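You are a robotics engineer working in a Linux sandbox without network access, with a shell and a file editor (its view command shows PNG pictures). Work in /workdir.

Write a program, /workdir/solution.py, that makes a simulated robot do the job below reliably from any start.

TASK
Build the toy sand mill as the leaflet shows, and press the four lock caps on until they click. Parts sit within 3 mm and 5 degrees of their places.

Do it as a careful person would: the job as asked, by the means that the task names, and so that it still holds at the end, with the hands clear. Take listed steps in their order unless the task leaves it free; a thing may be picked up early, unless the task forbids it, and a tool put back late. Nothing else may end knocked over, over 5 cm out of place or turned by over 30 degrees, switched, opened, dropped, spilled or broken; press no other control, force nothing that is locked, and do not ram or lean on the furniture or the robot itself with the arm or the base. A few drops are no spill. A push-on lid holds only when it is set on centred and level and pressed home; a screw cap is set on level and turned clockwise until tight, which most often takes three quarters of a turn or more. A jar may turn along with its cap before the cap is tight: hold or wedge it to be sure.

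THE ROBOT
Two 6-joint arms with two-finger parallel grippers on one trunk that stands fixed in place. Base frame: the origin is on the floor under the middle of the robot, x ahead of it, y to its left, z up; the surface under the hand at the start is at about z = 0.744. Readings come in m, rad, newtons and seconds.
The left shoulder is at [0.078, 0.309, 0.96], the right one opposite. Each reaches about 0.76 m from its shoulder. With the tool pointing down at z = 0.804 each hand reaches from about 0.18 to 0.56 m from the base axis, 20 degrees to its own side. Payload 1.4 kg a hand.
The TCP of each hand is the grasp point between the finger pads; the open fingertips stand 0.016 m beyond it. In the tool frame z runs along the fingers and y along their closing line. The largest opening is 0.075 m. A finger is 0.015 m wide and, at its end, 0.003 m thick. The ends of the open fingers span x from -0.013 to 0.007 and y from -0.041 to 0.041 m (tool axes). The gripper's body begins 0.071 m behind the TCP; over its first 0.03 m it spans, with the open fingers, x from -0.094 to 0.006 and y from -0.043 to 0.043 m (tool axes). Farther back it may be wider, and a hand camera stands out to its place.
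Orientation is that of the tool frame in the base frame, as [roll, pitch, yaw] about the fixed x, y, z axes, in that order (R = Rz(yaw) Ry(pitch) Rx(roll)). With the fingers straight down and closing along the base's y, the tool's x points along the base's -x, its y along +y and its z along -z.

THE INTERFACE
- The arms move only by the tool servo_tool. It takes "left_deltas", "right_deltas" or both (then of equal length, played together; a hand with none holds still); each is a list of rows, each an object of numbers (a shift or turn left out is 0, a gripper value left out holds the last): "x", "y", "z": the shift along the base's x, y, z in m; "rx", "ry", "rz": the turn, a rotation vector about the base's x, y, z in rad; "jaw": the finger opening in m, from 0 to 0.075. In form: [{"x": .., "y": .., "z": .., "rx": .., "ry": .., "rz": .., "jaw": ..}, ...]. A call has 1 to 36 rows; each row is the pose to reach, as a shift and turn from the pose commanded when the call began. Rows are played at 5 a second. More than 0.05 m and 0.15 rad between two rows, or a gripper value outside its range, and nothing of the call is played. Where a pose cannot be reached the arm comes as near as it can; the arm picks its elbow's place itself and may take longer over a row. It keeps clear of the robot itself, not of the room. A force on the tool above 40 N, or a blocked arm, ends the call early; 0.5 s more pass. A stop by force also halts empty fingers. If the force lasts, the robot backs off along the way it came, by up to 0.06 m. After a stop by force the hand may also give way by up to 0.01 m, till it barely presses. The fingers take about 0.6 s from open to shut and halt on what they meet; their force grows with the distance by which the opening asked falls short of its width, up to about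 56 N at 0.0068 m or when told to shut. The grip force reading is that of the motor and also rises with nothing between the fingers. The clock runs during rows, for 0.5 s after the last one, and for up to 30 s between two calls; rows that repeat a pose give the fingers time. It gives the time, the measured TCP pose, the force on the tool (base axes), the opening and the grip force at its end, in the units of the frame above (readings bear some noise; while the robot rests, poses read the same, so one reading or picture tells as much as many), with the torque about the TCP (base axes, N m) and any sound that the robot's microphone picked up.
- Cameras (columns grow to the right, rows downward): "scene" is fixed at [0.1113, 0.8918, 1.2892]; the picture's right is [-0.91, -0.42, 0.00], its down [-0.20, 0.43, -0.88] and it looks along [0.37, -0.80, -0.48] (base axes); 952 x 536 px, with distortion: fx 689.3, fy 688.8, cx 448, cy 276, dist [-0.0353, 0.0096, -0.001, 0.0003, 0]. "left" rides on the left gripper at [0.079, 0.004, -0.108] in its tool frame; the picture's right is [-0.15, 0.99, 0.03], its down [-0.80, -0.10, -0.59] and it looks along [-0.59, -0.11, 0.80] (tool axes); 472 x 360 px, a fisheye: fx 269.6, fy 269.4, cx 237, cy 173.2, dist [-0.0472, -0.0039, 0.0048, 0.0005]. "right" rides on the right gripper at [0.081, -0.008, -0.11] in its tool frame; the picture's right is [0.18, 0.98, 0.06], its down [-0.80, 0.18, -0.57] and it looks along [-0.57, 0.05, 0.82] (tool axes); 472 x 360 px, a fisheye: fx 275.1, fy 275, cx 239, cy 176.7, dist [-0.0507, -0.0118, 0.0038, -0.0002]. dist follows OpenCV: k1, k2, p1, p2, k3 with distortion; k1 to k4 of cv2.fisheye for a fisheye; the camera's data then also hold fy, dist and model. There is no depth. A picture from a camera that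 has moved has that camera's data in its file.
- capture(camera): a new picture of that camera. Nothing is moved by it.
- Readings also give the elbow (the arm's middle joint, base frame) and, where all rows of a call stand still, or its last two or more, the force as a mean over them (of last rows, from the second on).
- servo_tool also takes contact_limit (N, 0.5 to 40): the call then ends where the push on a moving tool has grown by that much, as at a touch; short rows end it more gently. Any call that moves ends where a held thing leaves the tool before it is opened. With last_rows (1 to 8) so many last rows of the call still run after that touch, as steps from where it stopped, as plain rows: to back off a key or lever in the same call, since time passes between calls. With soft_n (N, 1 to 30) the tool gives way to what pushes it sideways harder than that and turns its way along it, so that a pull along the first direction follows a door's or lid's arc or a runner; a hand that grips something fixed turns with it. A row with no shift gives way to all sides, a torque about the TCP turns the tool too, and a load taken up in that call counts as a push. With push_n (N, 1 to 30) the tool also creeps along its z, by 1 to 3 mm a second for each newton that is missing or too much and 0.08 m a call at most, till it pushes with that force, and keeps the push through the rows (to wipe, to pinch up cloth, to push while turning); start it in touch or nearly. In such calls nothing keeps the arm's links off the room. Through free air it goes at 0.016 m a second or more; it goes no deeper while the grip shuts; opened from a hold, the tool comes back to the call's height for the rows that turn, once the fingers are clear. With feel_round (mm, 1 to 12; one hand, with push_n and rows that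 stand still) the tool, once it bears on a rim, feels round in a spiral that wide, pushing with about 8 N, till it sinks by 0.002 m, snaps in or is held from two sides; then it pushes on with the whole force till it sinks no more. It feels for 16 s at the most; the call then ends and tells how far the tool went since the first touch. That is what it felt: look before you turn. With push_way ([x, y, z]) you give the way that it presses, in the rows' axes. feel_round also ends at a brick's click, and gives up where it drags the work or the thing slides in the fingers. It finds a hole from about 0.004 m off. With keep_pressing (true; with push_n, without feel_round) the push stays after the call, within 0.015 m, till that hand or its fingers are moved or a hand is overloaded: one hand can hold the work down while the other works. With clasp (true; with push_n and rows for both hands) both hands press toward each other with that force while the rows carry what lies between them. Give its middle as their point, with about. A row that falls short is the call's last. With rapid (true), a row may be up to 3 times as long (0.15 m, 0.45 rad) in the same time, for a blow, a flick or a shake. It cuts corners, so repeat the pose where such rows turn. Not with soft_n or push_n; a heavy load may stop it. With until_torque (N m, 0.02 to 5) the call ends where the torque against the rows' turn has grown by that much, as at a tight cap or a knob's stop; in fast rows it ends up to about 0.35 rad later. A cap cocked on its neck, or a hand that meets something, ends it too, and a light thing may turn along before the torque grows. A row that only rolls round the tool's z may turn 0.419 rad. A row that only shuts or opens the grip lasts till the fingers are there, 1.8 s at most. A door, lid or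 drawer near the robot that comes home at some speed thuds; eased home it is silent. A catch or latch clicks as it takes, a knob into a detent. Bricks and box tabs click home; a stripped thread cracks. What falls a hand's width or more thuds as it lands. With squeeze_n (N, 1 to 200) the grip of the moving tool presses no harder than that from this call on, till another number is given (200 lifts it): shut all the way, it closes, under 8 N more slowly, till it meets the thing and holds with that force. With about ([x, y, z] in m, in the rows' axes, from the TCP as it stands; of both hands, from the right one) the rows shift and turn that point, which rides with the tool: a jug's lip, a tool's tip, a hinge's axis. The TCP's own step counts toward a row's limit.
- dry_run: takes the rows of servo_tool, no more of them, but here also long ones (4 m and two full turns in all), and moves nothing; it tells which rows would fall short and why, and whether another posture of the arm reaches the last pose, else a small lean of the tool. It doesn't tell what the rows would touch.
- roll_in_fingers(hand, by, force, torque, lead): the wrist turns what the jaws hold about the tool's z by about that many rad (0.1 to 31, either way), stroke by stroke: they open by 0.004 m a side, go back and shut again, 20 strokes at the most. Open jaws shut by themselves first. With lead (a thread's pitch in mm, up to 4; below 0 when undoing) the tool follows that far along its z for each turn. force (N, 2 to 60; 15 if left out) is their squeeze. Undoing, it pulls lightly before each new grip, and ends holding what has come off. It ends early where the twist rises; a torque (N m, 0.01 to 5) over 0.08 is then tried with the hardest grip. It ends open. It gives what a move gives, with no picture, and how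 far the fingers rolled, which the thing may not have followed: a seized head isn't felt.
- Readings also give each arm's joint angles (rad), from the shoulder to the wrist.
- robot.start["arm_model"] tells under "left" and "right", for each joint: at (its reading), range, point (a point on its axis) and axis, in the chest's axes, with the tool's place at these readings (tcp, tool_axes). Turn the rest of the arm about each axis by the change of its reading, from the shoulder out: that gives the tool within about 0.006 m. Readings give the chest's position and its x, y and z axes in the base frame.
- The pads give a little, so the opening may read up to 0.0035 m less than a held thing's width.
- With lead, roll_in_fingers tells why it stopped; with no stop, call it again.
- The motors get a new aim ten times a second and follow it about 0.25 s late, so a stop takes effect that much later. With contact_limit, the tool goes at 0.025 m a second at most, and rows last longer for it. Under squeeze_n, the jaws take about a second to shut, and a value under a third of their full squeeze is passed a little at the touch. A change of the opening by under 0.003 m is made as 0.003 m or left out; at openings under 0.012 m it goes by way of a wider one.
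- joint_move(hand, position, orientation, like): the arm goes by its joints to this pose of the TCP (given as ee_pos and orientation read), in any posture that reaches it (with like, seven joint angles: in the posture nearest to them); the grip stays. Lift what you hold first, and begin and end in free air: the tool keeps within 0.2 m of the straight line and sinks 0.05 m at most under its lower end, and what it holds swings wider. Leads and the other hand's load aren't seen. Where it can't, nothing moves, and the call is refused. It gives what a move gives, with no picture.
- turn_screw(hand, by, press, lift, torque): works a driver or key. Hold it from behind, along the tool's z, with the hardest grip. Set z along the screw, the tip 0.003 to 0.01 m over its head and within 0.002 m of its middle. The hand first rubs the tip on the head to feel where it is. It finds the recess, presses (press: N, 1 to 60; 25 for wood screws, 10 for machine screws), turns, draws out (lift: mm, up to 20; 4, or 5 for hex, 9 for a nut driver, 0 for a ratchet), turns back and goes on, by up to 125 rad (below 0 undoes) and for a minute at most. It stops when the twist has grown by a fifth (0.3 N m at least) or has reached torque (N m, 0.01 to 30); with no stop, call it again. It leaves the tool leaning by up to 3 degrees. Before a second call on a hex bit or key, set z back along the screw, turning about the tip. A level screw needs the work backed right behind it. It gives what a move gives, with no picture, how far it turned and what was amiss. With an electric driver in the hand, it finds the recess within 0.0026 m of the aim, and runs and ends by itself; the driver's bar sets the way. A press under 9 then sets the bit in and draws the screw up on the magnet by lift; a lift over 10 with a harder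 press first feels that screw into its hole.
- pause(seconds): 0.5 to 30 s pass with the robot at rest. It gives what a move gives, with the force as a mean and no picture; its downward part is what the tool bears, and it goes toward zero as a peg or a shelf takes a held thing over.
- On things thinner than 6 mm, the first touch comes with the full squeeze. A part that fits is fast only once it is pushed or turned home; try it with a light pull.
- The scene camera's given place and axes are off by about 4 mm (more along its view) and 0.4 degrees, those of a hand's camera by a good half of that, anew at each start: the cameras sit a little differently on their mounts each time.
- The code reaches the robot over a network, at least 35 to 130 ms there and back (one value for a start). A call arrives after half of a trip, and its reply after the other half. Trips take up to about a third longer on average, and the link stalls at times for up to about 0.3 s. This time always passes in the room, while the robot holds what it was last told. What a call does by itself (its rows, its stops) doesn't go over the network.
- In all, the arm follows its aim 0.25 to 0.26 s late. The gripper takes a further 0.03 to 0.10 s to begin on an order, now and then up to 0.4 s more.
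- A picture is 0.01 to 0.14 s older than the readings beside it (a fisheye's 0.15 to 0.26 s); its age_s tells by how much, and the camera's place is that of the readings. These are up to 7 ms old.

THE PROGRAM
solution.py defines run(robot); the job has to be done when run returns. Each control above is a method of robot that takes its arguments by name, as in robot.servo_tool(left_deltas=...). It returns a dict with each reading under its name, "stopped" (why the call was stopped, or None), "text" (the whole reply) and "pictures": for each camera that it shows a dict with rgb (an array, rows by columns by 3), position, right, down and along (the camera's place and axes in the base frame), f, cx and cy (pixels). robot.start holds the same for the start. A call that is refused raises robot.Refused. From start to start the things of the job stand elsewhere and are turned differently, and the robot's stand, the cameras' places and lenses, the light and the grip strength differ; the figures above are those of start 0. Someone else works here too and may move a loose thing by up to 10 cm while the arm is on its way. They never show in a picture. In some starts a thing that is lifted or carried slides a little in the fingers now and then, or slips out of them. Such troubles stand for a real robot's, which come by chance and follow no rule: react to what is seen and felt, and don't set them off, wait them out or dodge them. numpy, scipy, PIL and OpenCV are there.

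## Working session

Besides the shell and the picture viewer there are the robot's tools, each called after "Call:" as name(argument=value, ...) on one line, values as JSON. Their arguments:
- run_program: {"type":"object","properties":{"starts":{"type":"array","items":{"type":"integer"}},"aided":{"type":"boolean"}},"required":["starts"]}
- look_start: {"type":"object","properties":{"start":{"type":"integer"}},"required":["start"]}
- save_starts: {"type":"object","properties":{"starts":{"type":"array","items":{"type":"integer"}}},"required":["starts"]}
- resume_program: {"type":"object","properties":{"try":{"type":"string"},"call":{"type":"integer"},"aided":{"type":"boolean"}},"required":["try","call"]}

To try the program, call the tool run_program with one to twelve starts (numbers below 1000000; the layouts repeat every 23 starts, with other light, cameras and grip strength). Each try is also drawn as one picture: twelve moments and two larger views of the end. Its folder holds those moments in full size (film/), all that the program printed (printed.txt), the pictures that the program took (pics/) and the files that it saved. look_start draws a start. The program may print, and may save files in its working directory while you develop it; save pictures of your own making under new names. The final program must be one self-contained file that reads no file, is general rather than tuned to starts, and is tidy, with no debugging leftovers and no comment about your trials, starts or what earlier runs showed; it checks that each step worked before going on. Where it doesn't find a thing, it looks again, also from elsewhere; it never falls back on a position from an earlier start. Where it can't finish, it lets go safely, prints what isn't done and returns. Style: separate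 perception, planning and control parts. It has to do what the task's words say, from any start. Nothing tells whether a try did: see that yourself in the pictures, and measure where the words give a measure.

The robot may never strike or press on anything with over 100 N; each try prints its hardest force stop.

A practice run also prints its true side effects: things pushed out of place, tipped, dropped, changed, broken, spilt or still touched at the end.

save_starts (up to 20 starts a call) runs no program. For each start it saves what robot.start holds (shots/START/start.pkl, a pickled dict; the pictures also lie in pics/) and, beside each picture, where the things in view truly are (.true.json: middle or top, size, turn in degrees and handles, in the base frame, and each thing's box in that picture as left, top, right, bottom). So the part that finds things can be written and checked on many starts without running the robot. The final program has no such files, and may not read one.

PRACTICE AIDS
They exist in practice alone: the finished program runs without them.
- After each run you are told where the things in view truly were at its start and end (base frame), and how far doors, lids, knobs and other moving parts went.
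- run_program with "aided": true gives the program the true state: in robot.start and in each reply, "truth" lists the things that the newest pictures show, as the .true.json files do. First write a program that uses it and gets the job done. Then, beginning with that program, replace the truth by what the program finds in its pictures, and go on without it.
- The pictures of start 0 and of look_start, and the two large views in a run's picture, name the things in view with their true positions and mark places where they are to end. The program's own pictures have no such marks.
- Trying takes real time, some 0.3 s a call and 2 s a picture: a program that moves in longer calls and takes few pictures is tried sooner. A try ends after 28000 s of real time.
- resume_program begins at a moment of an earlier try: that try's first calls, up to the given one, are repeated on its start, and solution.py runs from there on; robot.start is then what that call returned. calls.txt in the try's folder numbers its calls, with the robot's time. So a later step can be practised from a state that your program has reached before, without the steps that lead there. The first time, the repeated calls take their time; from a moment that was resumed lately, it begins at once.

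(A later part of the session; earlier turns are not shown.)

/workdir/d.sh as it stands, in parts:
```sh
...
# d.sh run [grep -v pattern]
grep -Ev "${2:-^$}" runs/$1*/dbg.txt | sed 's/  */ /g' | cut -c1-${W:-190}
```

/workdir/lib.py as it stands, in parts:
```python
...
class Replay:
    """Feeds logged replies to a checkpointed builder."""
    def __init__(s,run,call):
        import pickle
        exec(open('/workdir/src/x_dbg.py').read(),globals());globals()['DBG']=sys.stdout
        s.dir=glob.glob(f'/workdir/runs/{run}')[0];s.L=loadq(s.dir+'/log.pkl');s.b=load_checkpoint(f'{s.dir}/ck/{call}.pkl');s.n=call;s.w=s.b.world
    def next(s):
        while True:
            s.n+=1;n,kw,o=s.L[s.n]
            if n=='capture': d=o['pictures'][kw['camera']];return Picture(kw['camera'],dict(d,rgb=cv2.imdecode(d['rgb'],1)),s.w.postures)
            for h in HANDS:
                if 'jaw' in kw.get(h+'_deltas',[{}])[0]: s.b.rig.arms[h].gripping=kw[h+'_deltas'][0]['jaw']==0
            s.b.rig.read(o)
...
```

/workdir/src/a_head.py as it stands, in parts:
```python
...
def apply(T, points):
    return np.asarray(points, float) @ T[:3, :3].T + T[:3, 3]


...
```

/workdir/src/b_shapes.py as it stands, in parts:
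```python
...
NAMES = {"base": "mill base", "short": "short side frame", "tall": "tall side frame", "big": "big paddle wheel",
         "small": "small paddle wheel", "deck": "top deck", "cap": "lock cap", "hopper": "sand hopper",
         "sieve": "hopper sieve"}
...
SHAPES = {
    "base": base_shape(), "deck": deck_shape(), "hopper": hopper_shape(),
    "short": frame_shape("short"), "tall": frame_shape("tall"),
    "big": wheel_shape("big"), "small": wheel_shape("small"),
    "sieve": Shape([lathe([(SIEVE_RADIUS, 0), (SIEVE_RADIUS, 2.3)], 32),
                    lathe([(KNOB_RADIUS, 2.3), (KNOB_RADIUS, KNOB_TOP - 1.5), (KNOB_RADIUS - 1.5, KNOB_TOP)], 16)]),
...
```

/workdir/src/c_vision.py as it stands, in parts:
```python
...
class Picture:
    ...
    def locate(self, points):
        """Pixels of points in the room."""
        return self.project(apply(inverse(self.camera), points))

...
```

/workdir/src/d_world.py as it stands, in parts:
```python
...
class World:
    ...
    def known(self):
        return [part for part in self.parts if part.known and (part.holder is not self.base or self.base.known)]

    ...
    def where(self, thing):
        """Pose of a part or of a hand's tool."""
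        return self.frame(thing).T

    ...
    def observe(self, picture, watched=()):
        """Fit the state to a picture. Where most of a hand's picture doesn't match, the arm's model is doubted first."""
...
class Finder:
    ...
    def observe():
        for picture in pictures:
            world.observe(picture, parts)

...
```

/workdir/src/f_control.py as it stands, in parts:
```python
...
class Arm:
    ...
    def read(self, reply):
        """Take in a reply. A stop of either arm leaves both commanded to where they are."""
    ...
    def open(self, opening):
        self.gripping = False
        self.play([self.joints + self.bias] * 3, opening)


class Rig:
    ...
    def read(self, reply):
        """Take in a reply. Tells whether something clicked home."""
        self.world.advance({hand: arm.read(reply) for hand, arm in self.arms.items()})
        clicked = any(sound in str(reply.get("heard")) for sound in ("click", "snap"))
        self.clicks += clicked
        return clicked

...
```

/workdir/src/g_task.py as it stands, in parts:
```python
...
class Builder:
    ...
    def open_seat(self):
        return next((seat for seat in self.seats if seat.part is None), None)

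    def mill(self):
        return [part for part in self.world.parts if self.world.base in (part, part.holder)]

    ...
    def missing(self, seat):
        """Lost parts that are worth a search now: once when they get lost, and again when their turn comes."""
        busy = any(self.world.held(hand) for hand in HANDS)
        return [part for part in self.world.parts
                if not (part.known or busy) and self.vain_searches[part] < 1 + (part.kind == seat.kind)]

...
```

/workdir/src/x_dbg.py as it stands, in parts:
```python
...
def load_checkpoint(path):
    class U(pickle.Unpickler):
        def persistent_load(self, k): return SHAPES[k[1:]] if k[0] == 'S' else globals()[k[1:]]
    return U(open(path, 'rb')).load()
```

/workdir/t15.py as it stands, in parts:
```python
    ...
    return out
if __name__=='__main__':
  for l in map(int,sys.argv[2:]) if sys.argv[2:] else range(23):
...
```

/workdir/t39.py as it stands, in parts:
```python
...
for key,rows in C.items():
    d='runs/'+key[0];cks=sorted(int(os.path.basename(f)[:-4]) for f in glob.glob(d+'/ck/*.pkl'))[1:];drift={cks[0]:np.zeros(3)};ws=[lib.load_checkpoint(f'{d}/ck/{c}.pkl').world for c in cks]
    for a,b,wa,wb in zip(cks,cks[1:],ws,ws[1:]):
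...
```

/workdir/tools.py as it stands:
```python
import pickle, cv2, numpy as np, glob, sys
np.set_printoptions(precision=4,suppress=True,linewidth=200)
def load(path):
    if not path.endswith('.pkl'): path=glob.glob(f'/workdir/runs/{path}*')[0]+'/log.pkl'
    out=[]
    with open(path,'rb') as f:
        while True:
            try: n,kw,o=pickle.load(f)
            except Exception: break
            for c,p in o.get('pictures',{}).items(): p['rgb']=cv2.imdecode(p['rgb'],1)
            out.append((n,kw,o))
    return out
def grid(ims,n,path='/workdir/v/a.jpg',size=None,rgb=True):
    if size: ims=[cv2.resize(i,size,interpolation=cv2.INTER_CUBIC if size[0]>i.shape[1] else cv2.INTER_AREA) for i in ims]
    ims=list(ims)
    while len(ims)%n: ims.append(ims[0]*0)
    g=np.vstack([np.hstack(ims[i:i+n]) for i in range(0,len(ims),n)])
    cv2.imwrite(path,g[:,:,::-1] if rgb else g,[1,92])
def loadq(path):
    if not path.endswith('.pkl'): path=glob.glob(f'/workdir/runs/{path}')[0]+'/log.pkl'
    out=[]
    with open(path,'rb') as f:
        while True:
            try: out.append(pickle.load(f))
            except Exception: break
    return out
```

Call:
run_program(starts=[101,102,104,105])

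```text
start 101: the program ran to its end; ended at 806 s after 474 calls; force stops 0; side effects: none; picture: runs/017_start101/film.png
truly, at the start (base frame, m): mill base middle [0.503, 0.052, 0.753], turned 11.0 degrees; short side frame middle [0.649, 0.346, 0.775], turned 77.0 degrees; short side frame middle [0.316, 0.229, 0.775], turned -105.0 degrees; big paddle wheel middle [0.363, -0.165, 0.774], turned 160.0 degrees; tall side frame middle [0.473, 0.321, 0.789], turned -89.0 degrees; tall side frame middle [0.6, 0.386, 0.789], turned 62.0 degrees; small paddle wheel middle [0.548, 0.579, 0.766], turned -178.0 degrees; top deck middle [0.57, -0.244, 0.751], turned -114.0 degrees; sand hopper middle [0.362, 0.531, 0.767], turned 175.0 degrees; hopper sieve middle [0.659, -0.032, 0.752], turned 72.0 degrees; lock cap middle [0.322, -0.264, 0.749], turned 164.0 degrees; lock cap middle [0.483, -0.135, 0.749], turned 13.0 degrees; lock cap middle [0.3, -0.026, 0.749], turned 9.0 degrees; lock cap middle [0.569, -0.158, 0.749], turned 37.0 degrees
truly, at the end (base frame, m): mill base middle [0.502, 0.052, 0.753], turned 11.0 degrees; short side frame middle [0.496, 0.086, 0.786], turned -169.0 degrees; big paddle wheel middle [0.503, 0.052, 0.792], turned -169.0 degrees; tall side frame middle [0.496, 0.086, 0.855], turned -169.0 degrees; tall side frame middle [0.508, 0.019, 0.855], turned 11.0 degrees; small paddle wheel middle [0.502, 0.052, 0.858], turned -170.0 degrees; top deck middle [0.502, 0.053, 0.899], turned -169.0 degrees; sand hopper middle [0.501, 0.052, 0.922], turned 128.0 degrees; hopper sieve middle [0.501, 0.052, 0.953], turned 81.0 degrees; lock cap middle [0.458, 0.078, 0.902], turned -75.0 degrees; lock cap middle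 [0.545, 0.026, 0.902], turned 17.0 degrees; lock cap middle [0.533, 0.093, 0.902], turned 76.0 degrees; lock cap middle [0.471, 0.011, 0.902], turned 50.0 degrees
Setback: stopped in row 23 (left hand): the held thing left the tool; the commanded pose is now the measured one
The sand mill is built, and all four caps clicked.

start 102: the program ran to its end; ended at 762 s after 447 calls; force stops 0; side effects: none; picture: runs/017_start102/film.png
truly, at the start (base frame, m): mill base middle [0.504, 0.019, 0.753], turned -18.0 degrees; short side frame middle [0.5, 0.254, 0.776], turned 91.0 degrees; short side frame middle [0.645, 0.191, 0.776], turned 76.0 degrees; big paddle wheel middle [0.372, 0.337, 0.775], turned 141.0 degrees; tall side frame middle [0.576, 0.432, 0.79], turned 74.0 degrees; tall side frame middle [0.591, 0.272, 0.79], turned -72.0 degrees; small paddle wheel middle [0.433, -0.342, 0.766], turned 67.0 degrees; top deck middle [0.573, -0.141, 0.751], turned -94.0 degrees; sand hopper middle [0.366, -0.27, 0.768], turned -1.0 degrees; hopper sieve middle [0.341, 0.002, 0.752], turned -56.0 degrees; lock cap middle [0.253, -0.341, 0.749], turned 94.0 degrees; lock cap middle [0.529, -0.307, 0.749], turned 13.0 degrees; lock cap middle [0.4, 0.188, 0.749], turned -124.0 degrees; lock cap middle [0.341, -0.155, 0.749], turned 119.0 degrees
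truly, at the end (base frame, m): mill base middle [0.501, 0.021, 0.753], turned -18.0 degrees; short side frame middle [0.49, -0.012, 0.787], turned 162.0 degrees; short side frame middle [0.512, 0.054, 0.787], turned -18.0 degrees; big paddle wheel middle [0.502, 0.02, 0.794], turned 162.0 degrees; tall side frame middle [0.49, -0.012, 0.858], turned -18.0 degrees; tall side frame middle [0.512, 0.054, 0.858], turned -18.0 degrees; small paddle wheel middle [0.502, 0.02, 0.861], turned -19.0 degrees; top deck middle [0.502, 0.021, 0.903], turned -18.0 degrees; sand hopper middle [0.501, 0.022, 0.926], turned 87.0 degrees; hopper sieve middle [0.501, 0.022, 0.958], turned -41.0 degrees; lock cap middle [0.453, 0.0, 0.906], turned 57.0 degrees; lock cap middle [0.527, -0.025, 0.906], turned 21.0 degrees; lock cap middle [0.476, 0.066, 0.906], turned -124.0 degrees; lock cap middle [0.549, 0.042, 0.906], turned 159.0 degrees
The sand mill is built, and all four caps clicked.

start 104: the program ran to its end; ended at 727 s after 412 calls; force stops 0; side effects: none; picture: runs/017_start104/film.png
truly, at the start (base frame, m): mill base middle [0.381, 0.071, 0.752], turned -166.0 degrees; short side frame middle [0.597, 0.304, 0.775], turned -84.0 degrees; short side frame middle [0.441, 0.301, 0.775], turned 90.0 degrees; big paddle wheel middle [0.603, -0.207, 0.774], turned 140.0 degrees; tall side frame middle [0.54, 0.222, 0.79], turned -169.0 degrees; tall side frame middle [0.543, 0.386, 0.79], turned 108.0 degrees; small paddle wheel middle [0.3, -0.165, 0.765], turned 34.0 degrees; top deck middle [0.429, -0.097, 0.75], turned -178.0 degrees; sand hopper middle [0.351, 0.354, 0.767], turned -125.0 degrees; hopper sieve middle [0.395, -0.276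, 0.751], turned -85.0 degrees; lock cap middle [0.445, -0.219, 0.748], turned 146.0 degrees; lock cap middle [0.241, -0.241, 0.748], turned -35.0 degrees; lock cap middle [0.303, -0.245, 0.748], turned 133.0 degrees; lock cap middle [0.55, 0.013, 0.748], turned 34.0 degrees
truly, at the end (base frame, m): mill base middle [0.382, 0.072, 0.752], turned -166.0 degrees; short side frame middle [0.39, 0.037, 0.787], turned -166.0 degrees; short side frame middle [0.373, 0.106, 0.787], turned -166.0 degrees; big paddle wheel middle [0.382, 0.071, 0.793], turned -166.0 degrees; tall side frame middle [0.373, 0.106, 0.859], turned -166.0 degrees; tall side frame middle [0.39, 0.037, 0.859], turned -166.0 degrees; small paddle wheel middle [0.382, 0.072, 0.862], turned 14.0 degrees; top deck middle [0.382, 0.072, 0.905], turned -166.0 degrees; sand hopper middle [0.381, 0.072, 0.928], turned 163.0 degrees; hopper sieve middle [0.381, 0.072, 0.961], turned 17.0 degrees; lock cap middle [0.428, 0.047, 0.908], turned 179.0 degrees; lock cap middle [0.411, 0.116, 0.908], turned 64.0 degrees; lock cap middle [0.334, 0.096, 0.908], turned -110.0 degrees; lock cap middle [0.352, 0.027, 0.908], turned 29.0 degrees
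Setback: the hopper sieve doesn't seem to sit right
The sand mill is built, and all four caps clicked.

start 105: the program ran to its end; ended at 659 s after 410 calls; force stops 0; side effects: none; picture: runs/017_start105/film.png
truly, at the start (base frame, m): mill base middle [0.497, 0.311, 0.761], turned -174.0 degrees; short side frame middle [0.336, 0.638, 0.783], turned 11.0 degrees; short side frame middle [0.347, 0.741, 0.783], turned 144.0 degrees; big paddle wheel middle [0.513, -0.019, 0.782], turned 112.0 degrees; tall side frame middle [0.46, 0.465, 0.797], turned -103.0 degrees; tall side frame middle [0.564, 0.501, 0.797], turned -91.0 degrees; small paddle wheel middle [0.313, 0.161, 0.773], turned -15.0 degrees; top deck middle [0.502, 0.143, 0.759], turned 2.0 degrees; sand hopper middle [0.309, 0.353, 0.775], turned -163.0 degrees; hopper sieve middle [0.315, -0.033, 0.76], turned -140.0 degrees; lock cap middle [0.264, -0.156, 0.756], turned 153.0 degrees; lock cap middle [0.34, 0.261, 0.756], turned 12.0 degrees; lock cap middle [0.265, 0.085, 0.756], turned -75.0 degrees; lock cap middle [0.213, 0.102, 0.756], turned -137.0 degrees
truly, at the end (base frame, m): mill base middle [0.498, 0.311, 0.761], turned -174.0 degrees; short side frame middle [0.494, 0.345, 0.794], turned 6.0 degrees; short side frame middle [0.502, 0.277, 0.794], turned 6.0 degrees; big paddle wheel middle [0.499, 0.311, 0.8], turned -174.0 degrees; tall side frame middle [0.495, 0.345, 0.863], turned -174.0 degrees; tall side frame middle [0.502, 0.277, 0.863], turned 6.0 degrees; small paddle wheel middle [0.499, 0.311, 0.866], turned 6.0 degrees; top deck middle [0.499, 0.311, 0.907], turned 6.0 degrees; sand hopper middle [0.499, 0.31, 0.93], turned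 113.0 degrees; hopper sieve middle [0.498, 0.31, 0.962], turned -74.0 degrees; lock cap middle [0.533, 0.349, 0.911], turned -121.0 degrees; lock cap middle [0.464, 0.273, 0.911], turned -13.0 degrees; lock cap middle [0.54, 0.281, 0.911], turned 31.0 degrees; lock cap middle [0.457, 0.34, 0.911], turned 13.0 degrees
Setback: stopped in row 8 (left hand): the held thing left the tool; the commanded pose is now the measured one
The sand mill is built, and all four caps clicked.
```

```bash
cd /workdir && grep -c examined runs/01[3-6]*/dbg.txt | grep -v ":0"; for s in 3 9; do echo == $s; grep -E "^MOVE|SETBACK|examined" runs/016_start$s/dbg.txt | sed 's/  */ /g' | cut -c1-150 | awk '/FORCED/{f=1} f' | head -48; done; python3 - <<'EOF'
from tools import *
L=loadq('016_start9')
seen=set()
for i,(n,kw,o) in enumerate(L):
    for t in o.get('truth') or []:
        if t['name']=='lock cap' and t.get('tilt',0)>60 and round(t['tilt'],-1) not in seen:
            seen.add(round(t['tilt'],-1));print(i,t)
EOF
```

```text
runs/013_start23/dbg.txt:1
runs/013_start34/dbg.txt:7
runs/013_start63/dbg.txt:2
runs/014_start28/dbg.txt:4
runs/014_start34/dbg.txt:9
runs/014_start38/dbg.txt:1
runs/014_start57/dbg.txt:2
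runs/015_start28/dbg.txt:2
runs/015_start34/dbg.txt:3
runs/015_start54/dbg.txt:5
runs/015_start80/dbg.txt:1
runs/016_start0/dbg.txt:2
runs/016_start1/dbg.txt:3
runs/016_start2/dbg.txt:2
runs/016_start3/dbg.txt:13
runs/016_start4/dbg.txt:20
runs/016_start6/dbg.txt:2
runs/016_start7/dbg.txt:10
runs/016_start9/dbg.txt:12
== 3
SETBACK FORCED DROP [498.9 -66.9 944.6]
SETBACK forced drop
 examined small [507.7 -62. 773.6] True [648.3 122.8 778.4] 0.8
 examined small [648.3 122.8 778.4] True [648. 122.5 778.6] 0.8
MOVE small left tilt 50 width 8 relay cost 5.3 [648. 122.5 778.6] -> [500. 280. 774.] call 183 wall 333 cpu 31
MOVE small left tilt 10 width 33 fit cost 1.6 [501.9 280.7 774.6] -> [453.7 78. 869. ] call 203 wall 357 cpu 33
MOVE deck right tilt 30 width 48 fit cost 0.6 [ 486.7 -115.1 748.9] -> [454. 77.3 900.8] call 253 wall 434 cpu 36
MOVE cap left tilt 20 width 19 fit cost 0.8 [290. 10.6 748.8] -> [427. 31.9 907.4] call 281 wall 480 cpu 40
MOVE cap left tilt 30 width 19 fit cost 1.1 [ 304.7 -221.9 749. ] -> [496. 45.1 907.7] call 311 wall 538 cpu 43
SETBACK FORCED DROP [485.6 -3.7 963.2]
SETBACK forced drop
 examined cap [486.7 -6.8 748.9] False [486.7 -6.8 748.9] 1.0
 examined cap [486.7 -6.8 748.9] False [486.7 -6.8 749. ] 1.0
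MOVE cap left tilt 30 width 19 fit cost 1.7 [258.2 100.8 749.1] -> [495.7 44.9 907.8] call 425 wall 729 cpu 84
SETBACK FORCED DROP [291.4 85.6 839.2]
SETBACK forced drop
 examined cap [291.4 80.2 749. ] True [331.7 93. 759.1] 0.0
MOVE cap left tilt 38 width 19 fit cost 2.0 [ 272. -279.1 749. ] -> [495.6 44.9 907.8] call 447 wall 757 cpu 88
MOVE cap right tilt 30 width 19 relay cost 5.9 [331.8 92.8 759. ] -> [ 293.2 -200.9 753.2] call 473 wall 810 cpu 90
SETBACK the lock cap isn't where it was
 examined cap [331.8 92.8 759. ] True [326.4 86. 759. ] -0.0
MOVE cap right tilt 10 width 16 relay cost 3.7 [326.4 86. 759. ] -> [ 444.2 -103.5 758.7] call 489 wall 845 cpu 94
SETBACK the lock cap isn't where it was
 examined cap [326.4 86.1 759. ] True [326.6 85.9 759.1] -0.0
MOVE cap left tilt 10 width 16 relay cost 3.8 [326.6 85.9 759.1] -> [475.7 244.8 758.8] call 502 wall 874 cpu 99
SETBACK the lock cap has moved
MOVE cap left tilt 0 width 16 relay cost 4.5 [327.3 87.1 759.2] -> [446.2 245.4 758.9] call 507 wall 886 cpu 100
SETBACK the lock cap isn't where it was
 examined cap [326.4 86.8 759.1] True [336.1 79.4 759. ] 0.0
MOVE cap left tilt 30 width 19 relay cost 6.7 [336.1 79.4 759. ] -> [290.8 156.8 753.5] call 519 wall 905 cpu 104
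 examined cap [290.6 158.3 753.5] True [287.9 166. 759.4] 0.0
MOVE cap left tilt 10 width 19 relay cost 2.9 [287.9 166. 759.4] -> [284.9 15.8 758.9] call 539 wall 936 cpu 107
 examined cap [283.5 15.3 758.9] True [282.4 10.1 759.5] 0.0
MOVE cap right tilt 10 width 19 relay cost 2.6 [282.4 10.1 759.5] -> [ 413.5 -116.9 759. ] call 559 wall 967 cpu 110
SETBACK the lock cap has moved
MOVE cap left tilt -12 width 19 relay cost 7.3 [283. 9.1 759.5] -> [586.8 190.5 753.6] call 564 wall 978 cpu 111
SETBACK the fingers don't get to the lock cap
MOVE cap right tilt -12 width 19 relay cost 7.2 [282.9 8.5 759.8] -> [527.2 -81.7 753.6] call 572 wall 995 cpu 112
SETBACK the fingers don't get to the lock cap
MOVE cap left tilt 0 width 19 relay cost 3.0 [286.6 4.2 759.5] -> [447.7 250.2 759. ] call 580 wall 1014 cpu 113
SETBACK the lock cap isn't where it was
 examined cap [286.6 4.2 759.5] True [290.8 15.2 758.5] 0.0
MOVE cap right tilt 50 width 19 relay cost 5.3 [290.8 15.2 758.5] -> [ 321.4 -199.2 751.8] call 592 wall 1038 cpu 116
SETBACK the lock cap isn't where it was
 examined cap [286.8 17. 750. ] True [295.1 1.1 759. ] 0.0
MOVE cap right tilt -22 width 19 relay cost 4.8 [295.1 1.1 759. ] -> [ 436.9 -111.1 754. ] call 617 wall 1078 cpu 121
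 examined cap [ 436.5 -111. 754. ] True [ 432.7 -109. 750.1] 1.0
MOVE cap left tilt 30 width 19 fit cost 1.3 [ 432.7 -109. 750.1] -> [481.5 121. 908.2] call 639 wall 1111 cpu 124
== 9
SETBACK FORCED DROP [501.3 111.3 920.3]
SETBACK forced drop
 examined tall [503.9 112.5 742.7] True [497.1 125.2 752.1] -0.0
MOVE tall left tilt 20 width 18 fit cost 2.7 [601.1 385.2 742.7] -> [499.8 86.2 808.8] call 148 wall 262 cpu 25
MOVE tall left tilt 45 width 18 relay cost 6.4 [497.4 125.1 752.3] -> [350. 220. 742.9] call 177 wall 304 cpu 27
MOVE tall left tilt 20 width 18 fit cost 3.0 [352.4 218.6 742.9] -> [514.2 19.7 809. ] call 192 wall 326 cpu 29
MOVE small left tilt 20 width 32 fit cost 2.8 [549.5 576.9 768.1] -> [508.1 52.6 859.9] call 219 wall 369 cpu 32
MOVE deck right tilt 38 width 47 fit cost 1.4 [ 572. -241. 743.5] -> [508.9 52.6 890.6] call 244 wall 409 cpu 34
SETBACK stopped in row 14 (right hand): the held thing left the tool; the commanded pose is now the measured one
 examined deck [ 575.5 -145.3 743.1] True [ 576.9 -156. 743.3] 1.0
MOVE deck right tilt 38 width 47 fit cost 1.2 [ 576.9 -156. 743.3] -> [509.3 52.4 890.2] call 266 wall 441 cpu 37
MOVE cap left tilt 30 width 18 fit cost 0.9 [303.8 -24.8 743.6] -> [539.4 93.8 896.8] call 286 wall 479 cpu 42
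SETBACK FORCED DROP [406.7 -25. 938.3]
SETBACK forced drop
 examined cap [410.1 -26.6 743.5] True [410.9 -26.5 743.4] 1.0
MOVE cap left tilt 30 width 18 fit cost 1.5 [410.9 -26.5 743.4] -> [539.1 93.9 896.5] call 316 wall 524 cpu 48
SETBACK FORCED DROP [415.9 -20.5 916.2]
SETBACK forced drop
 examined cap [416.8 -19.7 743.5] True [416.6 -19.6 743.6] 1.0
MOVE cap left tilt 38 width 18 fit cost 2.1 [ 486.5 -132.7 743.5] -> [539.1 93.8 896.6] call 346 wall 566 cpu 53
SETBACK FORCED DROP [ 513.7 -55.8 1002.2]
SETBACK forced drop
 examined cap [518.2 -59.8 743.4] False [518.2 -59.8 743.5] 1.0
 examined cap [518.2 -59.8 743.6] True [593.8 -32.4 752.4] -0.0
 examined cap [593.8 -32.4 752.4] True [587.7 -25.3 752.9] -0.0
MOVE cap left tilt 38 width 18 fit cost 2.2 [ 326.7 -261.2 743.8] -> [539.3 93.8 897. ] call 432 wall 718 cpu 80
MOVE cap left tilt 38 width 18 fit cost 2.7 [417. -19.6 744.1] -> [553.6 27.2 897. ] call 469 wall 789 cpu 86
MOVE cap right tilt 30 width 18 fit cost 1.3 [ 571.6 -155.8 744. ] -> [479.2 11.9 897.5] call 492 wall 845 cpu 89
SETBACK the lock cap has moved
MOVE cap right tilt 30 width 18 fit cost 1.5 [ 581.9 -163.5 743.9] -> [479.2 11.9 897.3] call 497 wall 856 cpu 91
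MOVE cap right tilt 50 width 18 relay cost 5.1 [587.6 -24.7 753. ] -> [351.3 -77.1 748.1] call 519 wall 906 cpu 93
 examined cap [365.7 -61.9 747.9] True [382.6 -51.2 752.7] 0.0
MOVE cap right tilt 45 width 18 relay cost 4.9 [382.6 -51.2 752.7] -> [321.3 -77.1 747.9] call 539 wall 952 cpu 96
SETBACK stopped in row 27 (right hand): the held thing left the tool; the commanded pose is now the measured one
 examined cap [321.2 -75.1 744.1] True [352.6 2.5 744.3] 1.0
 examined cap [352.6 2.5 744.3] True [345.8 5.3 753.1] 0.0
MOVE cap right tilt -30 width 18 relay cost 5.6 [345.8 5.3 753.1] -> [ 468.6 -110.8 746.1] call 564 wall 989 cpu 100
 examined cap [ 468.8 -112.1 746.3] True [ 465.7 -104.7 753.2] -0.0
MOVE cap right tilt -30 width 18 relay cost 5.2 [ 465.7 -104.7 753.2] -> [ 558.5 -110.4 746.4] call 587 wall 1029 cpu 103
 examined cap [ 558.9 -109. 746.4] True [ 557.6 -108.9 744.5] 1.0
MOVE cap right tilt 38 width 18 fit cost 1.7 [ 557.6 -108.9 744.5] -> [469.9 81.7 898. ] call 609 wall 1064 cpu 106
MOVE hopper left tilt 30 width 2 fit cost 0.4 [366.4 528.3 744.7] -> [513.1 56.2 899.4] call 636 wall 1123 cpu 109
MOVE sieve right tilt 45 width 15 fit cost 2.6 [661.6 -30.2 744.6] -> [513.1 56.3 945.7] call 665 wall 1170 cpu 113
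362 {'name': 'lock cap', 'centre': [0.594, -0.029, 0.75], 'size': [0.018, 0.018, 0.016], 'yaw': -174.0, 'tilt': 140, 'foot_top_z': [0.738, 0.763]}
363 {'name': 'lock cap', 'centre': [0.584, -0.033, 0.749], 'size': [0.018, 0.018, 0.016], 'yaw': -179.0, 'tilt': 180, 'foot_top_z': [0.74, 0.757]}
529 {'name': 'lock cap', 'centre': [0.348, -0.074, 0.775], 'size': [0.018, 0.018, 0.016], 'yaw': 160.0, 'tilt': 117, 'foot_top_z': [0.762, 0.789]}
531 {'name': 'lock cap', 'centre': [0.375, -0.06, 0.749], 'size': [0.018, 0.018, 0.016], 'yaw': 149.0, 'tilt': 90, 'foot_top_z': [0.738, 0.76]}
```

```bash
cd /workdir && cat > cases.py <<'EOF'
"""Extracts each logged examination as a test case: world, near pictures, truth."""
from lib import *
import re
def extract(run):
    d=f'runs/{run}';cks=sorted(int(os.path.basename(f)[:-4]) for f in glob.glob(d+'/ck/*.pkl'));L=loadq(d+'/log.pkl')
    exec(open('/workdir/src/x_dbg.py').read(),globals())
    for a,b in zip(cks,cks[1:]+[len(L)-1]):
        bd=load_checkpoint(f'{d}/ck/{a}.pkl');seat=bd.open_seat()
        if bd.foreman is None or seat is None or not all(p.known for p in bd.mill()) or not bd.missing(seat): continue
        caps=[(i,L[i][1]['camera']) for i in range(a+1,b+1) if L[i][0]=='capture']
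        for k in range(1,len(caps)-3):
            c=[x[1] for x in caps[k:k+4]]
            if c[0]!='scene' and c[1]=='scene' and c[2]!='scene' and c[3]=='scene' and (k<3 or caps[k-1][1]!='scene' or (k-1)%4==0):
                yield run,a,bd.world.parts.index(bd.missing(seat)[0]),[x[0] for x in caps[k:k+4]]
if __name__=='__main__':
    os.makedirs('cs',exist_ok=True)
    for run in sys.argv[1:]:
        run=os.path.basename(run)
        for _,a,pi,calls in list(extract(run)):
            r=Replay(run,a);pics=[]
            while r.n<calls[-1]:
                p=r.next();r.w.observe(p);pics.append(p)
            part=r.w.parts[pi]
            th=[t for c in calls for t in r.L[c][2].get('truth') or [] if t['name']==NAMES[part.kind]]
            others=[apply(r.w.where(p),p.shape.centre) for p in r.w.known() if p.kind==part.kind]
            th=[t for t in th if all(np.linalg.norm(o-t['centre'])>0.012 for o in others)]
            class P(pickle.Pickler):
                def persistent_id(self,o):
                    if isinstance(o,Shape): return 'S'+[k for k,v in SHAPES.items() if v is o][0]
                    if isinstance(o,type) and globals().get(o.__name__) is o: return 'C'+o.__name__
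            with open(f'cs/{part.kind}_{run}_{calls[0]}.pkl','wb') as f: P(f).dump((r.w,part,pics[-4:],th[-1] if th else None))
            print(part.kind,run,a,calls[0],[(t['centre'],t['tilt']) for t in th[:1]+th[-1:]],flush=True)
EOF
cat >> lib.py <<'EOF'
def load_case(path):
    class U(pickle.Unpickler):
        def persistent_load(self, k): return SHAPES[k[1:]] if k[0] == 'S' else globals()[k[1:]]
    return U(open(path, 'rb')).load()
def dbg(*a): print(*a)
EOF
(timeout 550 python3 cases.py runs/016_start[0-4] > o1 2>&1 &) ; timeout 550 python3 cases.py runs/016_start[6-9] runs/015* runs/014* > o2 2>&1; sleep 5; cat o1 o2
```

```text
short 016_start0 70 73 [([0.456, 0.146, 0.765], 90), ([0.456, 0.146, 0.765], 90)]
short 016_start0 120 123 [([0.456, 0.146, 0.765], 90), ([0.456, 0.146, 0.765], 90)]
short 016_start1 71 74 [([0.508, 0.084, 0.748], 90), ([0.508, 0.084, 0.748], 90)]
big 016_start1 153 156 [([0.464, -0.016, 0.804], 104), ([0.464, -0.016, 0.804], 104)]
big 016_start1 202 205 [([0.464, -0.016, 0.804], 104), ([0.464, -0.016, 0.804], 104)]
short 016_start2 66 69 [([0.615, 0.206, 0.751], 90), ([0.615, 0.206, 0.751], 90)]
short 016_start2 116 120 [([0.615, 0.206, 0.751], 90), ([0.615, 0.206, 0.751], 90)]
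small 016_start3 167 170 [([0.646, 0.118, 0.776], 125), ([0.646, 0.118, 0.776], 125)]
small 016_start3 167 177 [([0.646, 0.118, 0.776], 125), ([0.646, 0.118, 0.776], 125)]
cap 016_start3 328 331 [([0.485, -0.008, 0.765], 0), ([0.485, -0.008, 0.765], 0)]
cap 016_start3 376 380 [([0.485, -0.008, 0.765], 0), ([0.485, -0.008, 0.765], 0)]
cap 016_start3 440 443 [([0.331, 0.083, 0.754], 180), ([0.485, -0.008, 0.765], 0)]
cap 016_start3 478 483 [([0.331, 0.083, 0.754], 180), ([0.485, -0.008, 0.765], 0)]
cap 016_start3 491 496 [([0.331, 0.083, 0.754], 180), ([0.485, -0.008, 0.765], 0)]
cap 016_start3 512 515 [([0.331, 0.083, 0.754], 180), ([0.485, -0.008, 0.765], 0)]
cap 016_start3 532 535 [([0.288, 0.16, 0.755], 120), ([0.485, -0.008, 0.765], 0)]
cap 016_start3 552 555 [([0.283, 0.011, 0.755], 120), ([0.485, -0.008, 0.765], 0)]
cap 016_start3 585 588 [([0.288, 0.007, 0.754], 90), ([0.486, -0.008, 0.765], 0)]
cap 016_start3 610 613 [([0.287, 0.005, 0.754], 90), ([0.486, -0.008, 0.765], 0)]
cap 016_start3 632 635 [([0.43, -0.113, 0.754], 0), ([0.486, -0.008, 0.765], 0)]
small 016_start4 177 180 [([0.372, 0.27, 0.775], 135), ([0.372, 0.27, 0.775], 135)]
small 016_start4 177 186 [([0.372, 0.27, 0.775], 135), ([0.372, 0.27, 0.775], 135)]
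cap 016_start4 340 343 [([0.403, 0.197, 0.758], 180), ([0.403, 0.197, 0.758], 180)]
cap 016_start4 531 534 [([0.518, 0.321, 0.759], 90), ([0.518, 0.321, 0.759], 90)]
cap 016_start4 710 713 [([0.728, 0.071, 0.759], 90), ([0.728, 0.071, 0.759], 90)]
cap 016_start4 710 721 [([0.728, 0.071, 0.759], 90), ([0.728, 0.071, 0.759], 90)]
cap 016_start4 766 770 [([0.728, 0.071, 0.759], 90), ([0.728, 0.071, 0.759], 90)]
cap 016_start4 766 780 [([0.728, 0.071, 0.759], 90), ([0.728, 0.071, 0.759], 90)]
cap 016_start4 804 807 [([0.728, 0.071, 0.759], 90), ([0.728, 0.071, 0.759], 90)]
cap 016_start4 857 860 [([0.728, 0.071, 0.759], 90), ([0.728, 0.071, 0.759], 90)]
cap 016_start4 890 893 [([0.728, 0.071, 0.759], 90), ([0.728, 0.071, 0.759], 90)]
cap 016_start4 944 947 [([0.728, 0.071, 0.759], 90), ([0.728, 0.071, 0.759], 90)]
cap 016_start4 951 954 [([0.728, 0.071, 0.759], 90), ([0.728, 0.071, 0.759], 90)]
cap 016_start4 958 961 [([0.728, 0.071, 0.759], 90), ([0.728, 0.071, 0.759], 90)]
cap 016_start4 965 968 [([0.728, 0.071, 0.759], 90), ([0.728, 0.071, 0.759], 90)]
cap 016_start4 972 975 [([0.728, 0.071, 0.759], 90), ([0.728, 0.071, 0.759], 90)]
cap 016_start4 979 982 [([0.728, 0.071, 0.759], 90), ([0.728, 0.071, 0.759], 90)]
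cap 016_start4 986 989 [([0.728, 0.071, 0.759], 90), ([0.728, 0.071, 0.759], 90)]
cap 016_start4 993 996 [([0.728, 0.071, 0.759], 90), ([0.728, 0.071, 0.759], 90)]
cap 016_start4 1000 1003 [([0.728, 0.071, 0.759], 90), ([0.728, 0.071, 0.759], 90)]
big 016_start6 92 95 [([0.275, 0.423, 0.784], 0), ([0.275, 0.423, 0.784], 0)]
cap 016_start6 235 238 [([0.293, -0.066, 0.758], 0), ([0.293, -0.066, 0.758], 0)]
short 016_start7 76 79 [([0.534, 0.441, 0.756], 90), ([0.534, 0.441, 0.756], 90)]
short 016_start7 76 85 [([0.534, 0.441, 0.756], 90), ([0.534, 0.441, 0.756], 90)]
short 016_start7 89 92 [([0.534, 0.441, 0.756], 90), ([0.534, 0.441, 0.756], 90)]
short 016_start7 96 99 [([0.534, 0.441, 0.756], 90), ([0.534, 0.441, 0.756], 90)]
short 016_start7 103 106 [([0.534, 0.441, 0.756], 90), ([0.534, 0.441, 0.756], 90)]
short 016_start7 110 113 [([0.534, 0.441, 0.756], 90), ([0.534, 0.441, 0.756], 90)]
short 016_start7 117 120 [([0.534, 0.441, 0.756], 90), ([0.534, 0.441, 0.756], 90)]
short 016_start7 124 127 [([0.534, 0.441, 0.756], 90), ([0.534, 0.441, 0.756], 90)]
short 016_start7 131 134 [([0.534, 0.441, 0.756], 90), ([0.534, 0.441, 0.756], 90)]
short 016_start7 138 141 [([0.534, 0.441, 0.756], 90), ([0.534, 0.441, 0.756], 90)]
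tall 016_start9 141 144 [([0.48, 0.17, 0.75], 90), ([0.48, 0.17, 0.75], 90)]
deck 016_start9 259 262 [([0.575, -0.158, 0.751], 0), ([0.575, -0.158, 0.751], 0)]
cap 016_start9 306 309 [([0.407, -0.028, 0.749], 0), ([0.579, -0.166, 0.749], 0)]
cap 016_start9 336 339 [([0.413, -0.021, 0.749], 0), ([0.579, -0.166, 0.749], 0)]
cap 016_start9 365 368 [([0.584, -0.033, 0.749], 180), ([0.579, -0.166, 0.749], 0)]
cap 016_start9 416 419 [([0.584, -0.033, 0.749], 180), ([0.579, -0.166, 0.749], 0)]
cap 016_start9 416 427 [([0.584, -0.033, 0.749], 180), ([0.579, -0.166, 0.749], 0)]
cap 016_start9 532 535 [([0.375, -0.06, 0.749], 90), ([0.375, -0.06, 0.749], 90)]
cap 016_start9 551 554 [([0.346, 0.0, 0.749], 90), ([0.346, 0.0, 0.749], 90)]
cap 016_start9 551 560 [([0.346, 0.0, 0.749], 90), ([0.346, 0.0, 0.749], 90)]
cap 016_start9 580 583 [([0.466, -0.113, 0.749], 90), ([0.466, -0.113, 0.749], 90)]
cap 016_start9 602 605 [([0.554, -0.111, 0.749], 0), ([0.554, -0.111, 0.749], 0)]
small 015_start28 212 215 [([0.371, 0.1, 0.757], 45), ([0.371, 0.1, 0.757], 45)]
cap 015_start28 274 277 [([0.395, -0.12, 0.739], 0), ([0.395, -0.12, 0.739], 0)]
small 015_start34 222 225 [([0.407, -0.724, 0.76], 0), ([0.407, -0.724, 0.76], 0)]
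small 015_start34 231 234 [([0.497, -0.693, 0.76], 0), ([0.497, -0.693, 0.76], 0)]
small 015_start34 231 240 [([0.497, -0.693, 0.76], 0), ([0.497, -0.693, 0.76], 0)]
big 015_start54 120 123 [([0.379, 0.385, 0.776], 0), ([0.379, 0.385, 0.776], 0)]
big 015_start54 120 129 [([0.379, 0.385, 0.776], 0), ([0.379, 0.385, 0.776], 0)]
hopper 015_start54 432 435 [([0.447, 0.339, 0.769], 68), ([0.447, 0.339, 0.769], 68)]
hopper 015_start54 432 441 [([0.447, 0.339, 0.769], 68), ([0.447, 0.339, 0.769], 68)]
hopper 015_start54 461 464 [([0.36, 0.286, 0.769], 0), ([0.36, 0.286, 0.769], 0)]
small 015_start80 234 237 [([0.407, -0.723, 0.76], 0), ([0.407, -0.723, 0.76], 0)]
short 014_start28 47 50 [([0.372, 0.487, 0.741], 90), ([0.372, 0.487, 0.741], 90)]
big 014_start28 126 129 [([0.337, -0.347, 0.766], 0), ([0.337, -0.347, 0.766], 0)]
big 014_start28 126 135 [([0.337, -0.347, 0.766], 0), ([0.337, -0.347, 0.766], 0)]
cap 014_start28 431 434 [([0.431, -0.024, 0.739], 0), ([0.431, -0.024, 0.739], 0)]
big 014_start34 125 129 [([0.743, -0.038, 0.769], 0), ([0.743, -0.038, 0.769], 0)]
big 014_start34 134 138 [([0.743, -0.038, 0.769], 0), ([0.743, -0.038, 0.769], 0)]
big 014_start34 143 147 [([0.743, -0.038, 0.769], 0), ([0.743, -0.038, 0.769], 0)]
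big 014_start34 152 156 [([0.743, -0.038, 0.769], 0), ([0.743, -0.038, 0.769], 0)]
big 014_start34 161 165 [([0.743, -0.038, 0.769], 0), ([0.743, -0.038, 0.769], 0)]
big 014_start34 170 174 [([0.743, -0.038, 0.769], 0), ([0.743, -0.038, 0.769], 0)]
big 014_start34 179 183 [([0.743, -0.038, 0.769], 0), ([0.743, -0.038, 0.769], 0)]
big 014_start34 188 192 [([0.743, -0.038, 0.769], 0), ([0.743, -0.038, 0.769], 0)]
big 014_start34 197 201 [([0.743, -0.038, 0.769], 0), ([0.743, -0.038, 0.769], 0)]
cap 014_start38 294 297 [([0.518, 0.142, 0.742], 0), ([0.518, 0.142, 0.742], 0)]
cap 014_start57 382 385 []
cap 014_start57 430 433 []
```

```bash
cd /workdir && rm cs/big_014_start34_1[3-9]* cs/big_014_start34_201* cs/short_016_start7_1* cs/short_016_start7_99* cs/cap_016_start4_9[5-9]* cs/cap_016_start4_1003* cs/cap_016_start4_8[69]* && cat > t60.py <<'EOF'
from lib import *
rows=[]
for f in sorted(glob.glob('cs/cap_016*')):
    w,part,pics,t=load_case(f)
    run,call=f[7:-4].rsplit('_',1);L=loadq(run);th=[x for c in range(int(call),int(call)+2) for x in L[c][2].get('truth') or [] if x['name']=='lock cap']
    others=[apply(w.where(p),p.shape.centre) for p in w.known() if p.kind=='cap']
    th=[x for x in th if all(np.linalg.norm(o-x['centre'])>0.016 for o in others)]
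    if not th: continue
    t=min(th,key=lambda x:np.linalg.norm(pics[0].locate(np.array([x['centre']]))[0]-pics[0].middle))
    class P(pickle.Pickler):
        def persistent_id(self,o):
            if isinstance(o,Shape): return 'S'+[k for k,v in SHAPES.items() if v is o][0]
            if isinstance(o,type) and globals().get(o.__name__) is o: return 'C'+o.__name__
    with open(f,'wb') as g: P(g).dump((w,part,pics,t))
    for p in (pics[0],pics[2],pics[1]):
        c=np.array([t['centre']])+[0,0,0.002];u=p.locate(c)[0];d=np.linalg.norm(c[0]-p.camera[:3,3])
        im=cv2.resize(cv2.getRectSubPix(p.rgb,(44,44),tuple(map(float,np.clip(u,0,[p.width-1,p.height-1])))),None,fx=4,fy=4,interpolation=cv2.INTER_CUBIC)
        cv2.putText(im,'%s %d %.2f'%(f[16:-4],t['tilt'],d),(2,12),0,.42,(0,0,0),1);rows.append(im)
grid(rows,9)
EOF
python3 t60.py
```

```text
(no output)
```

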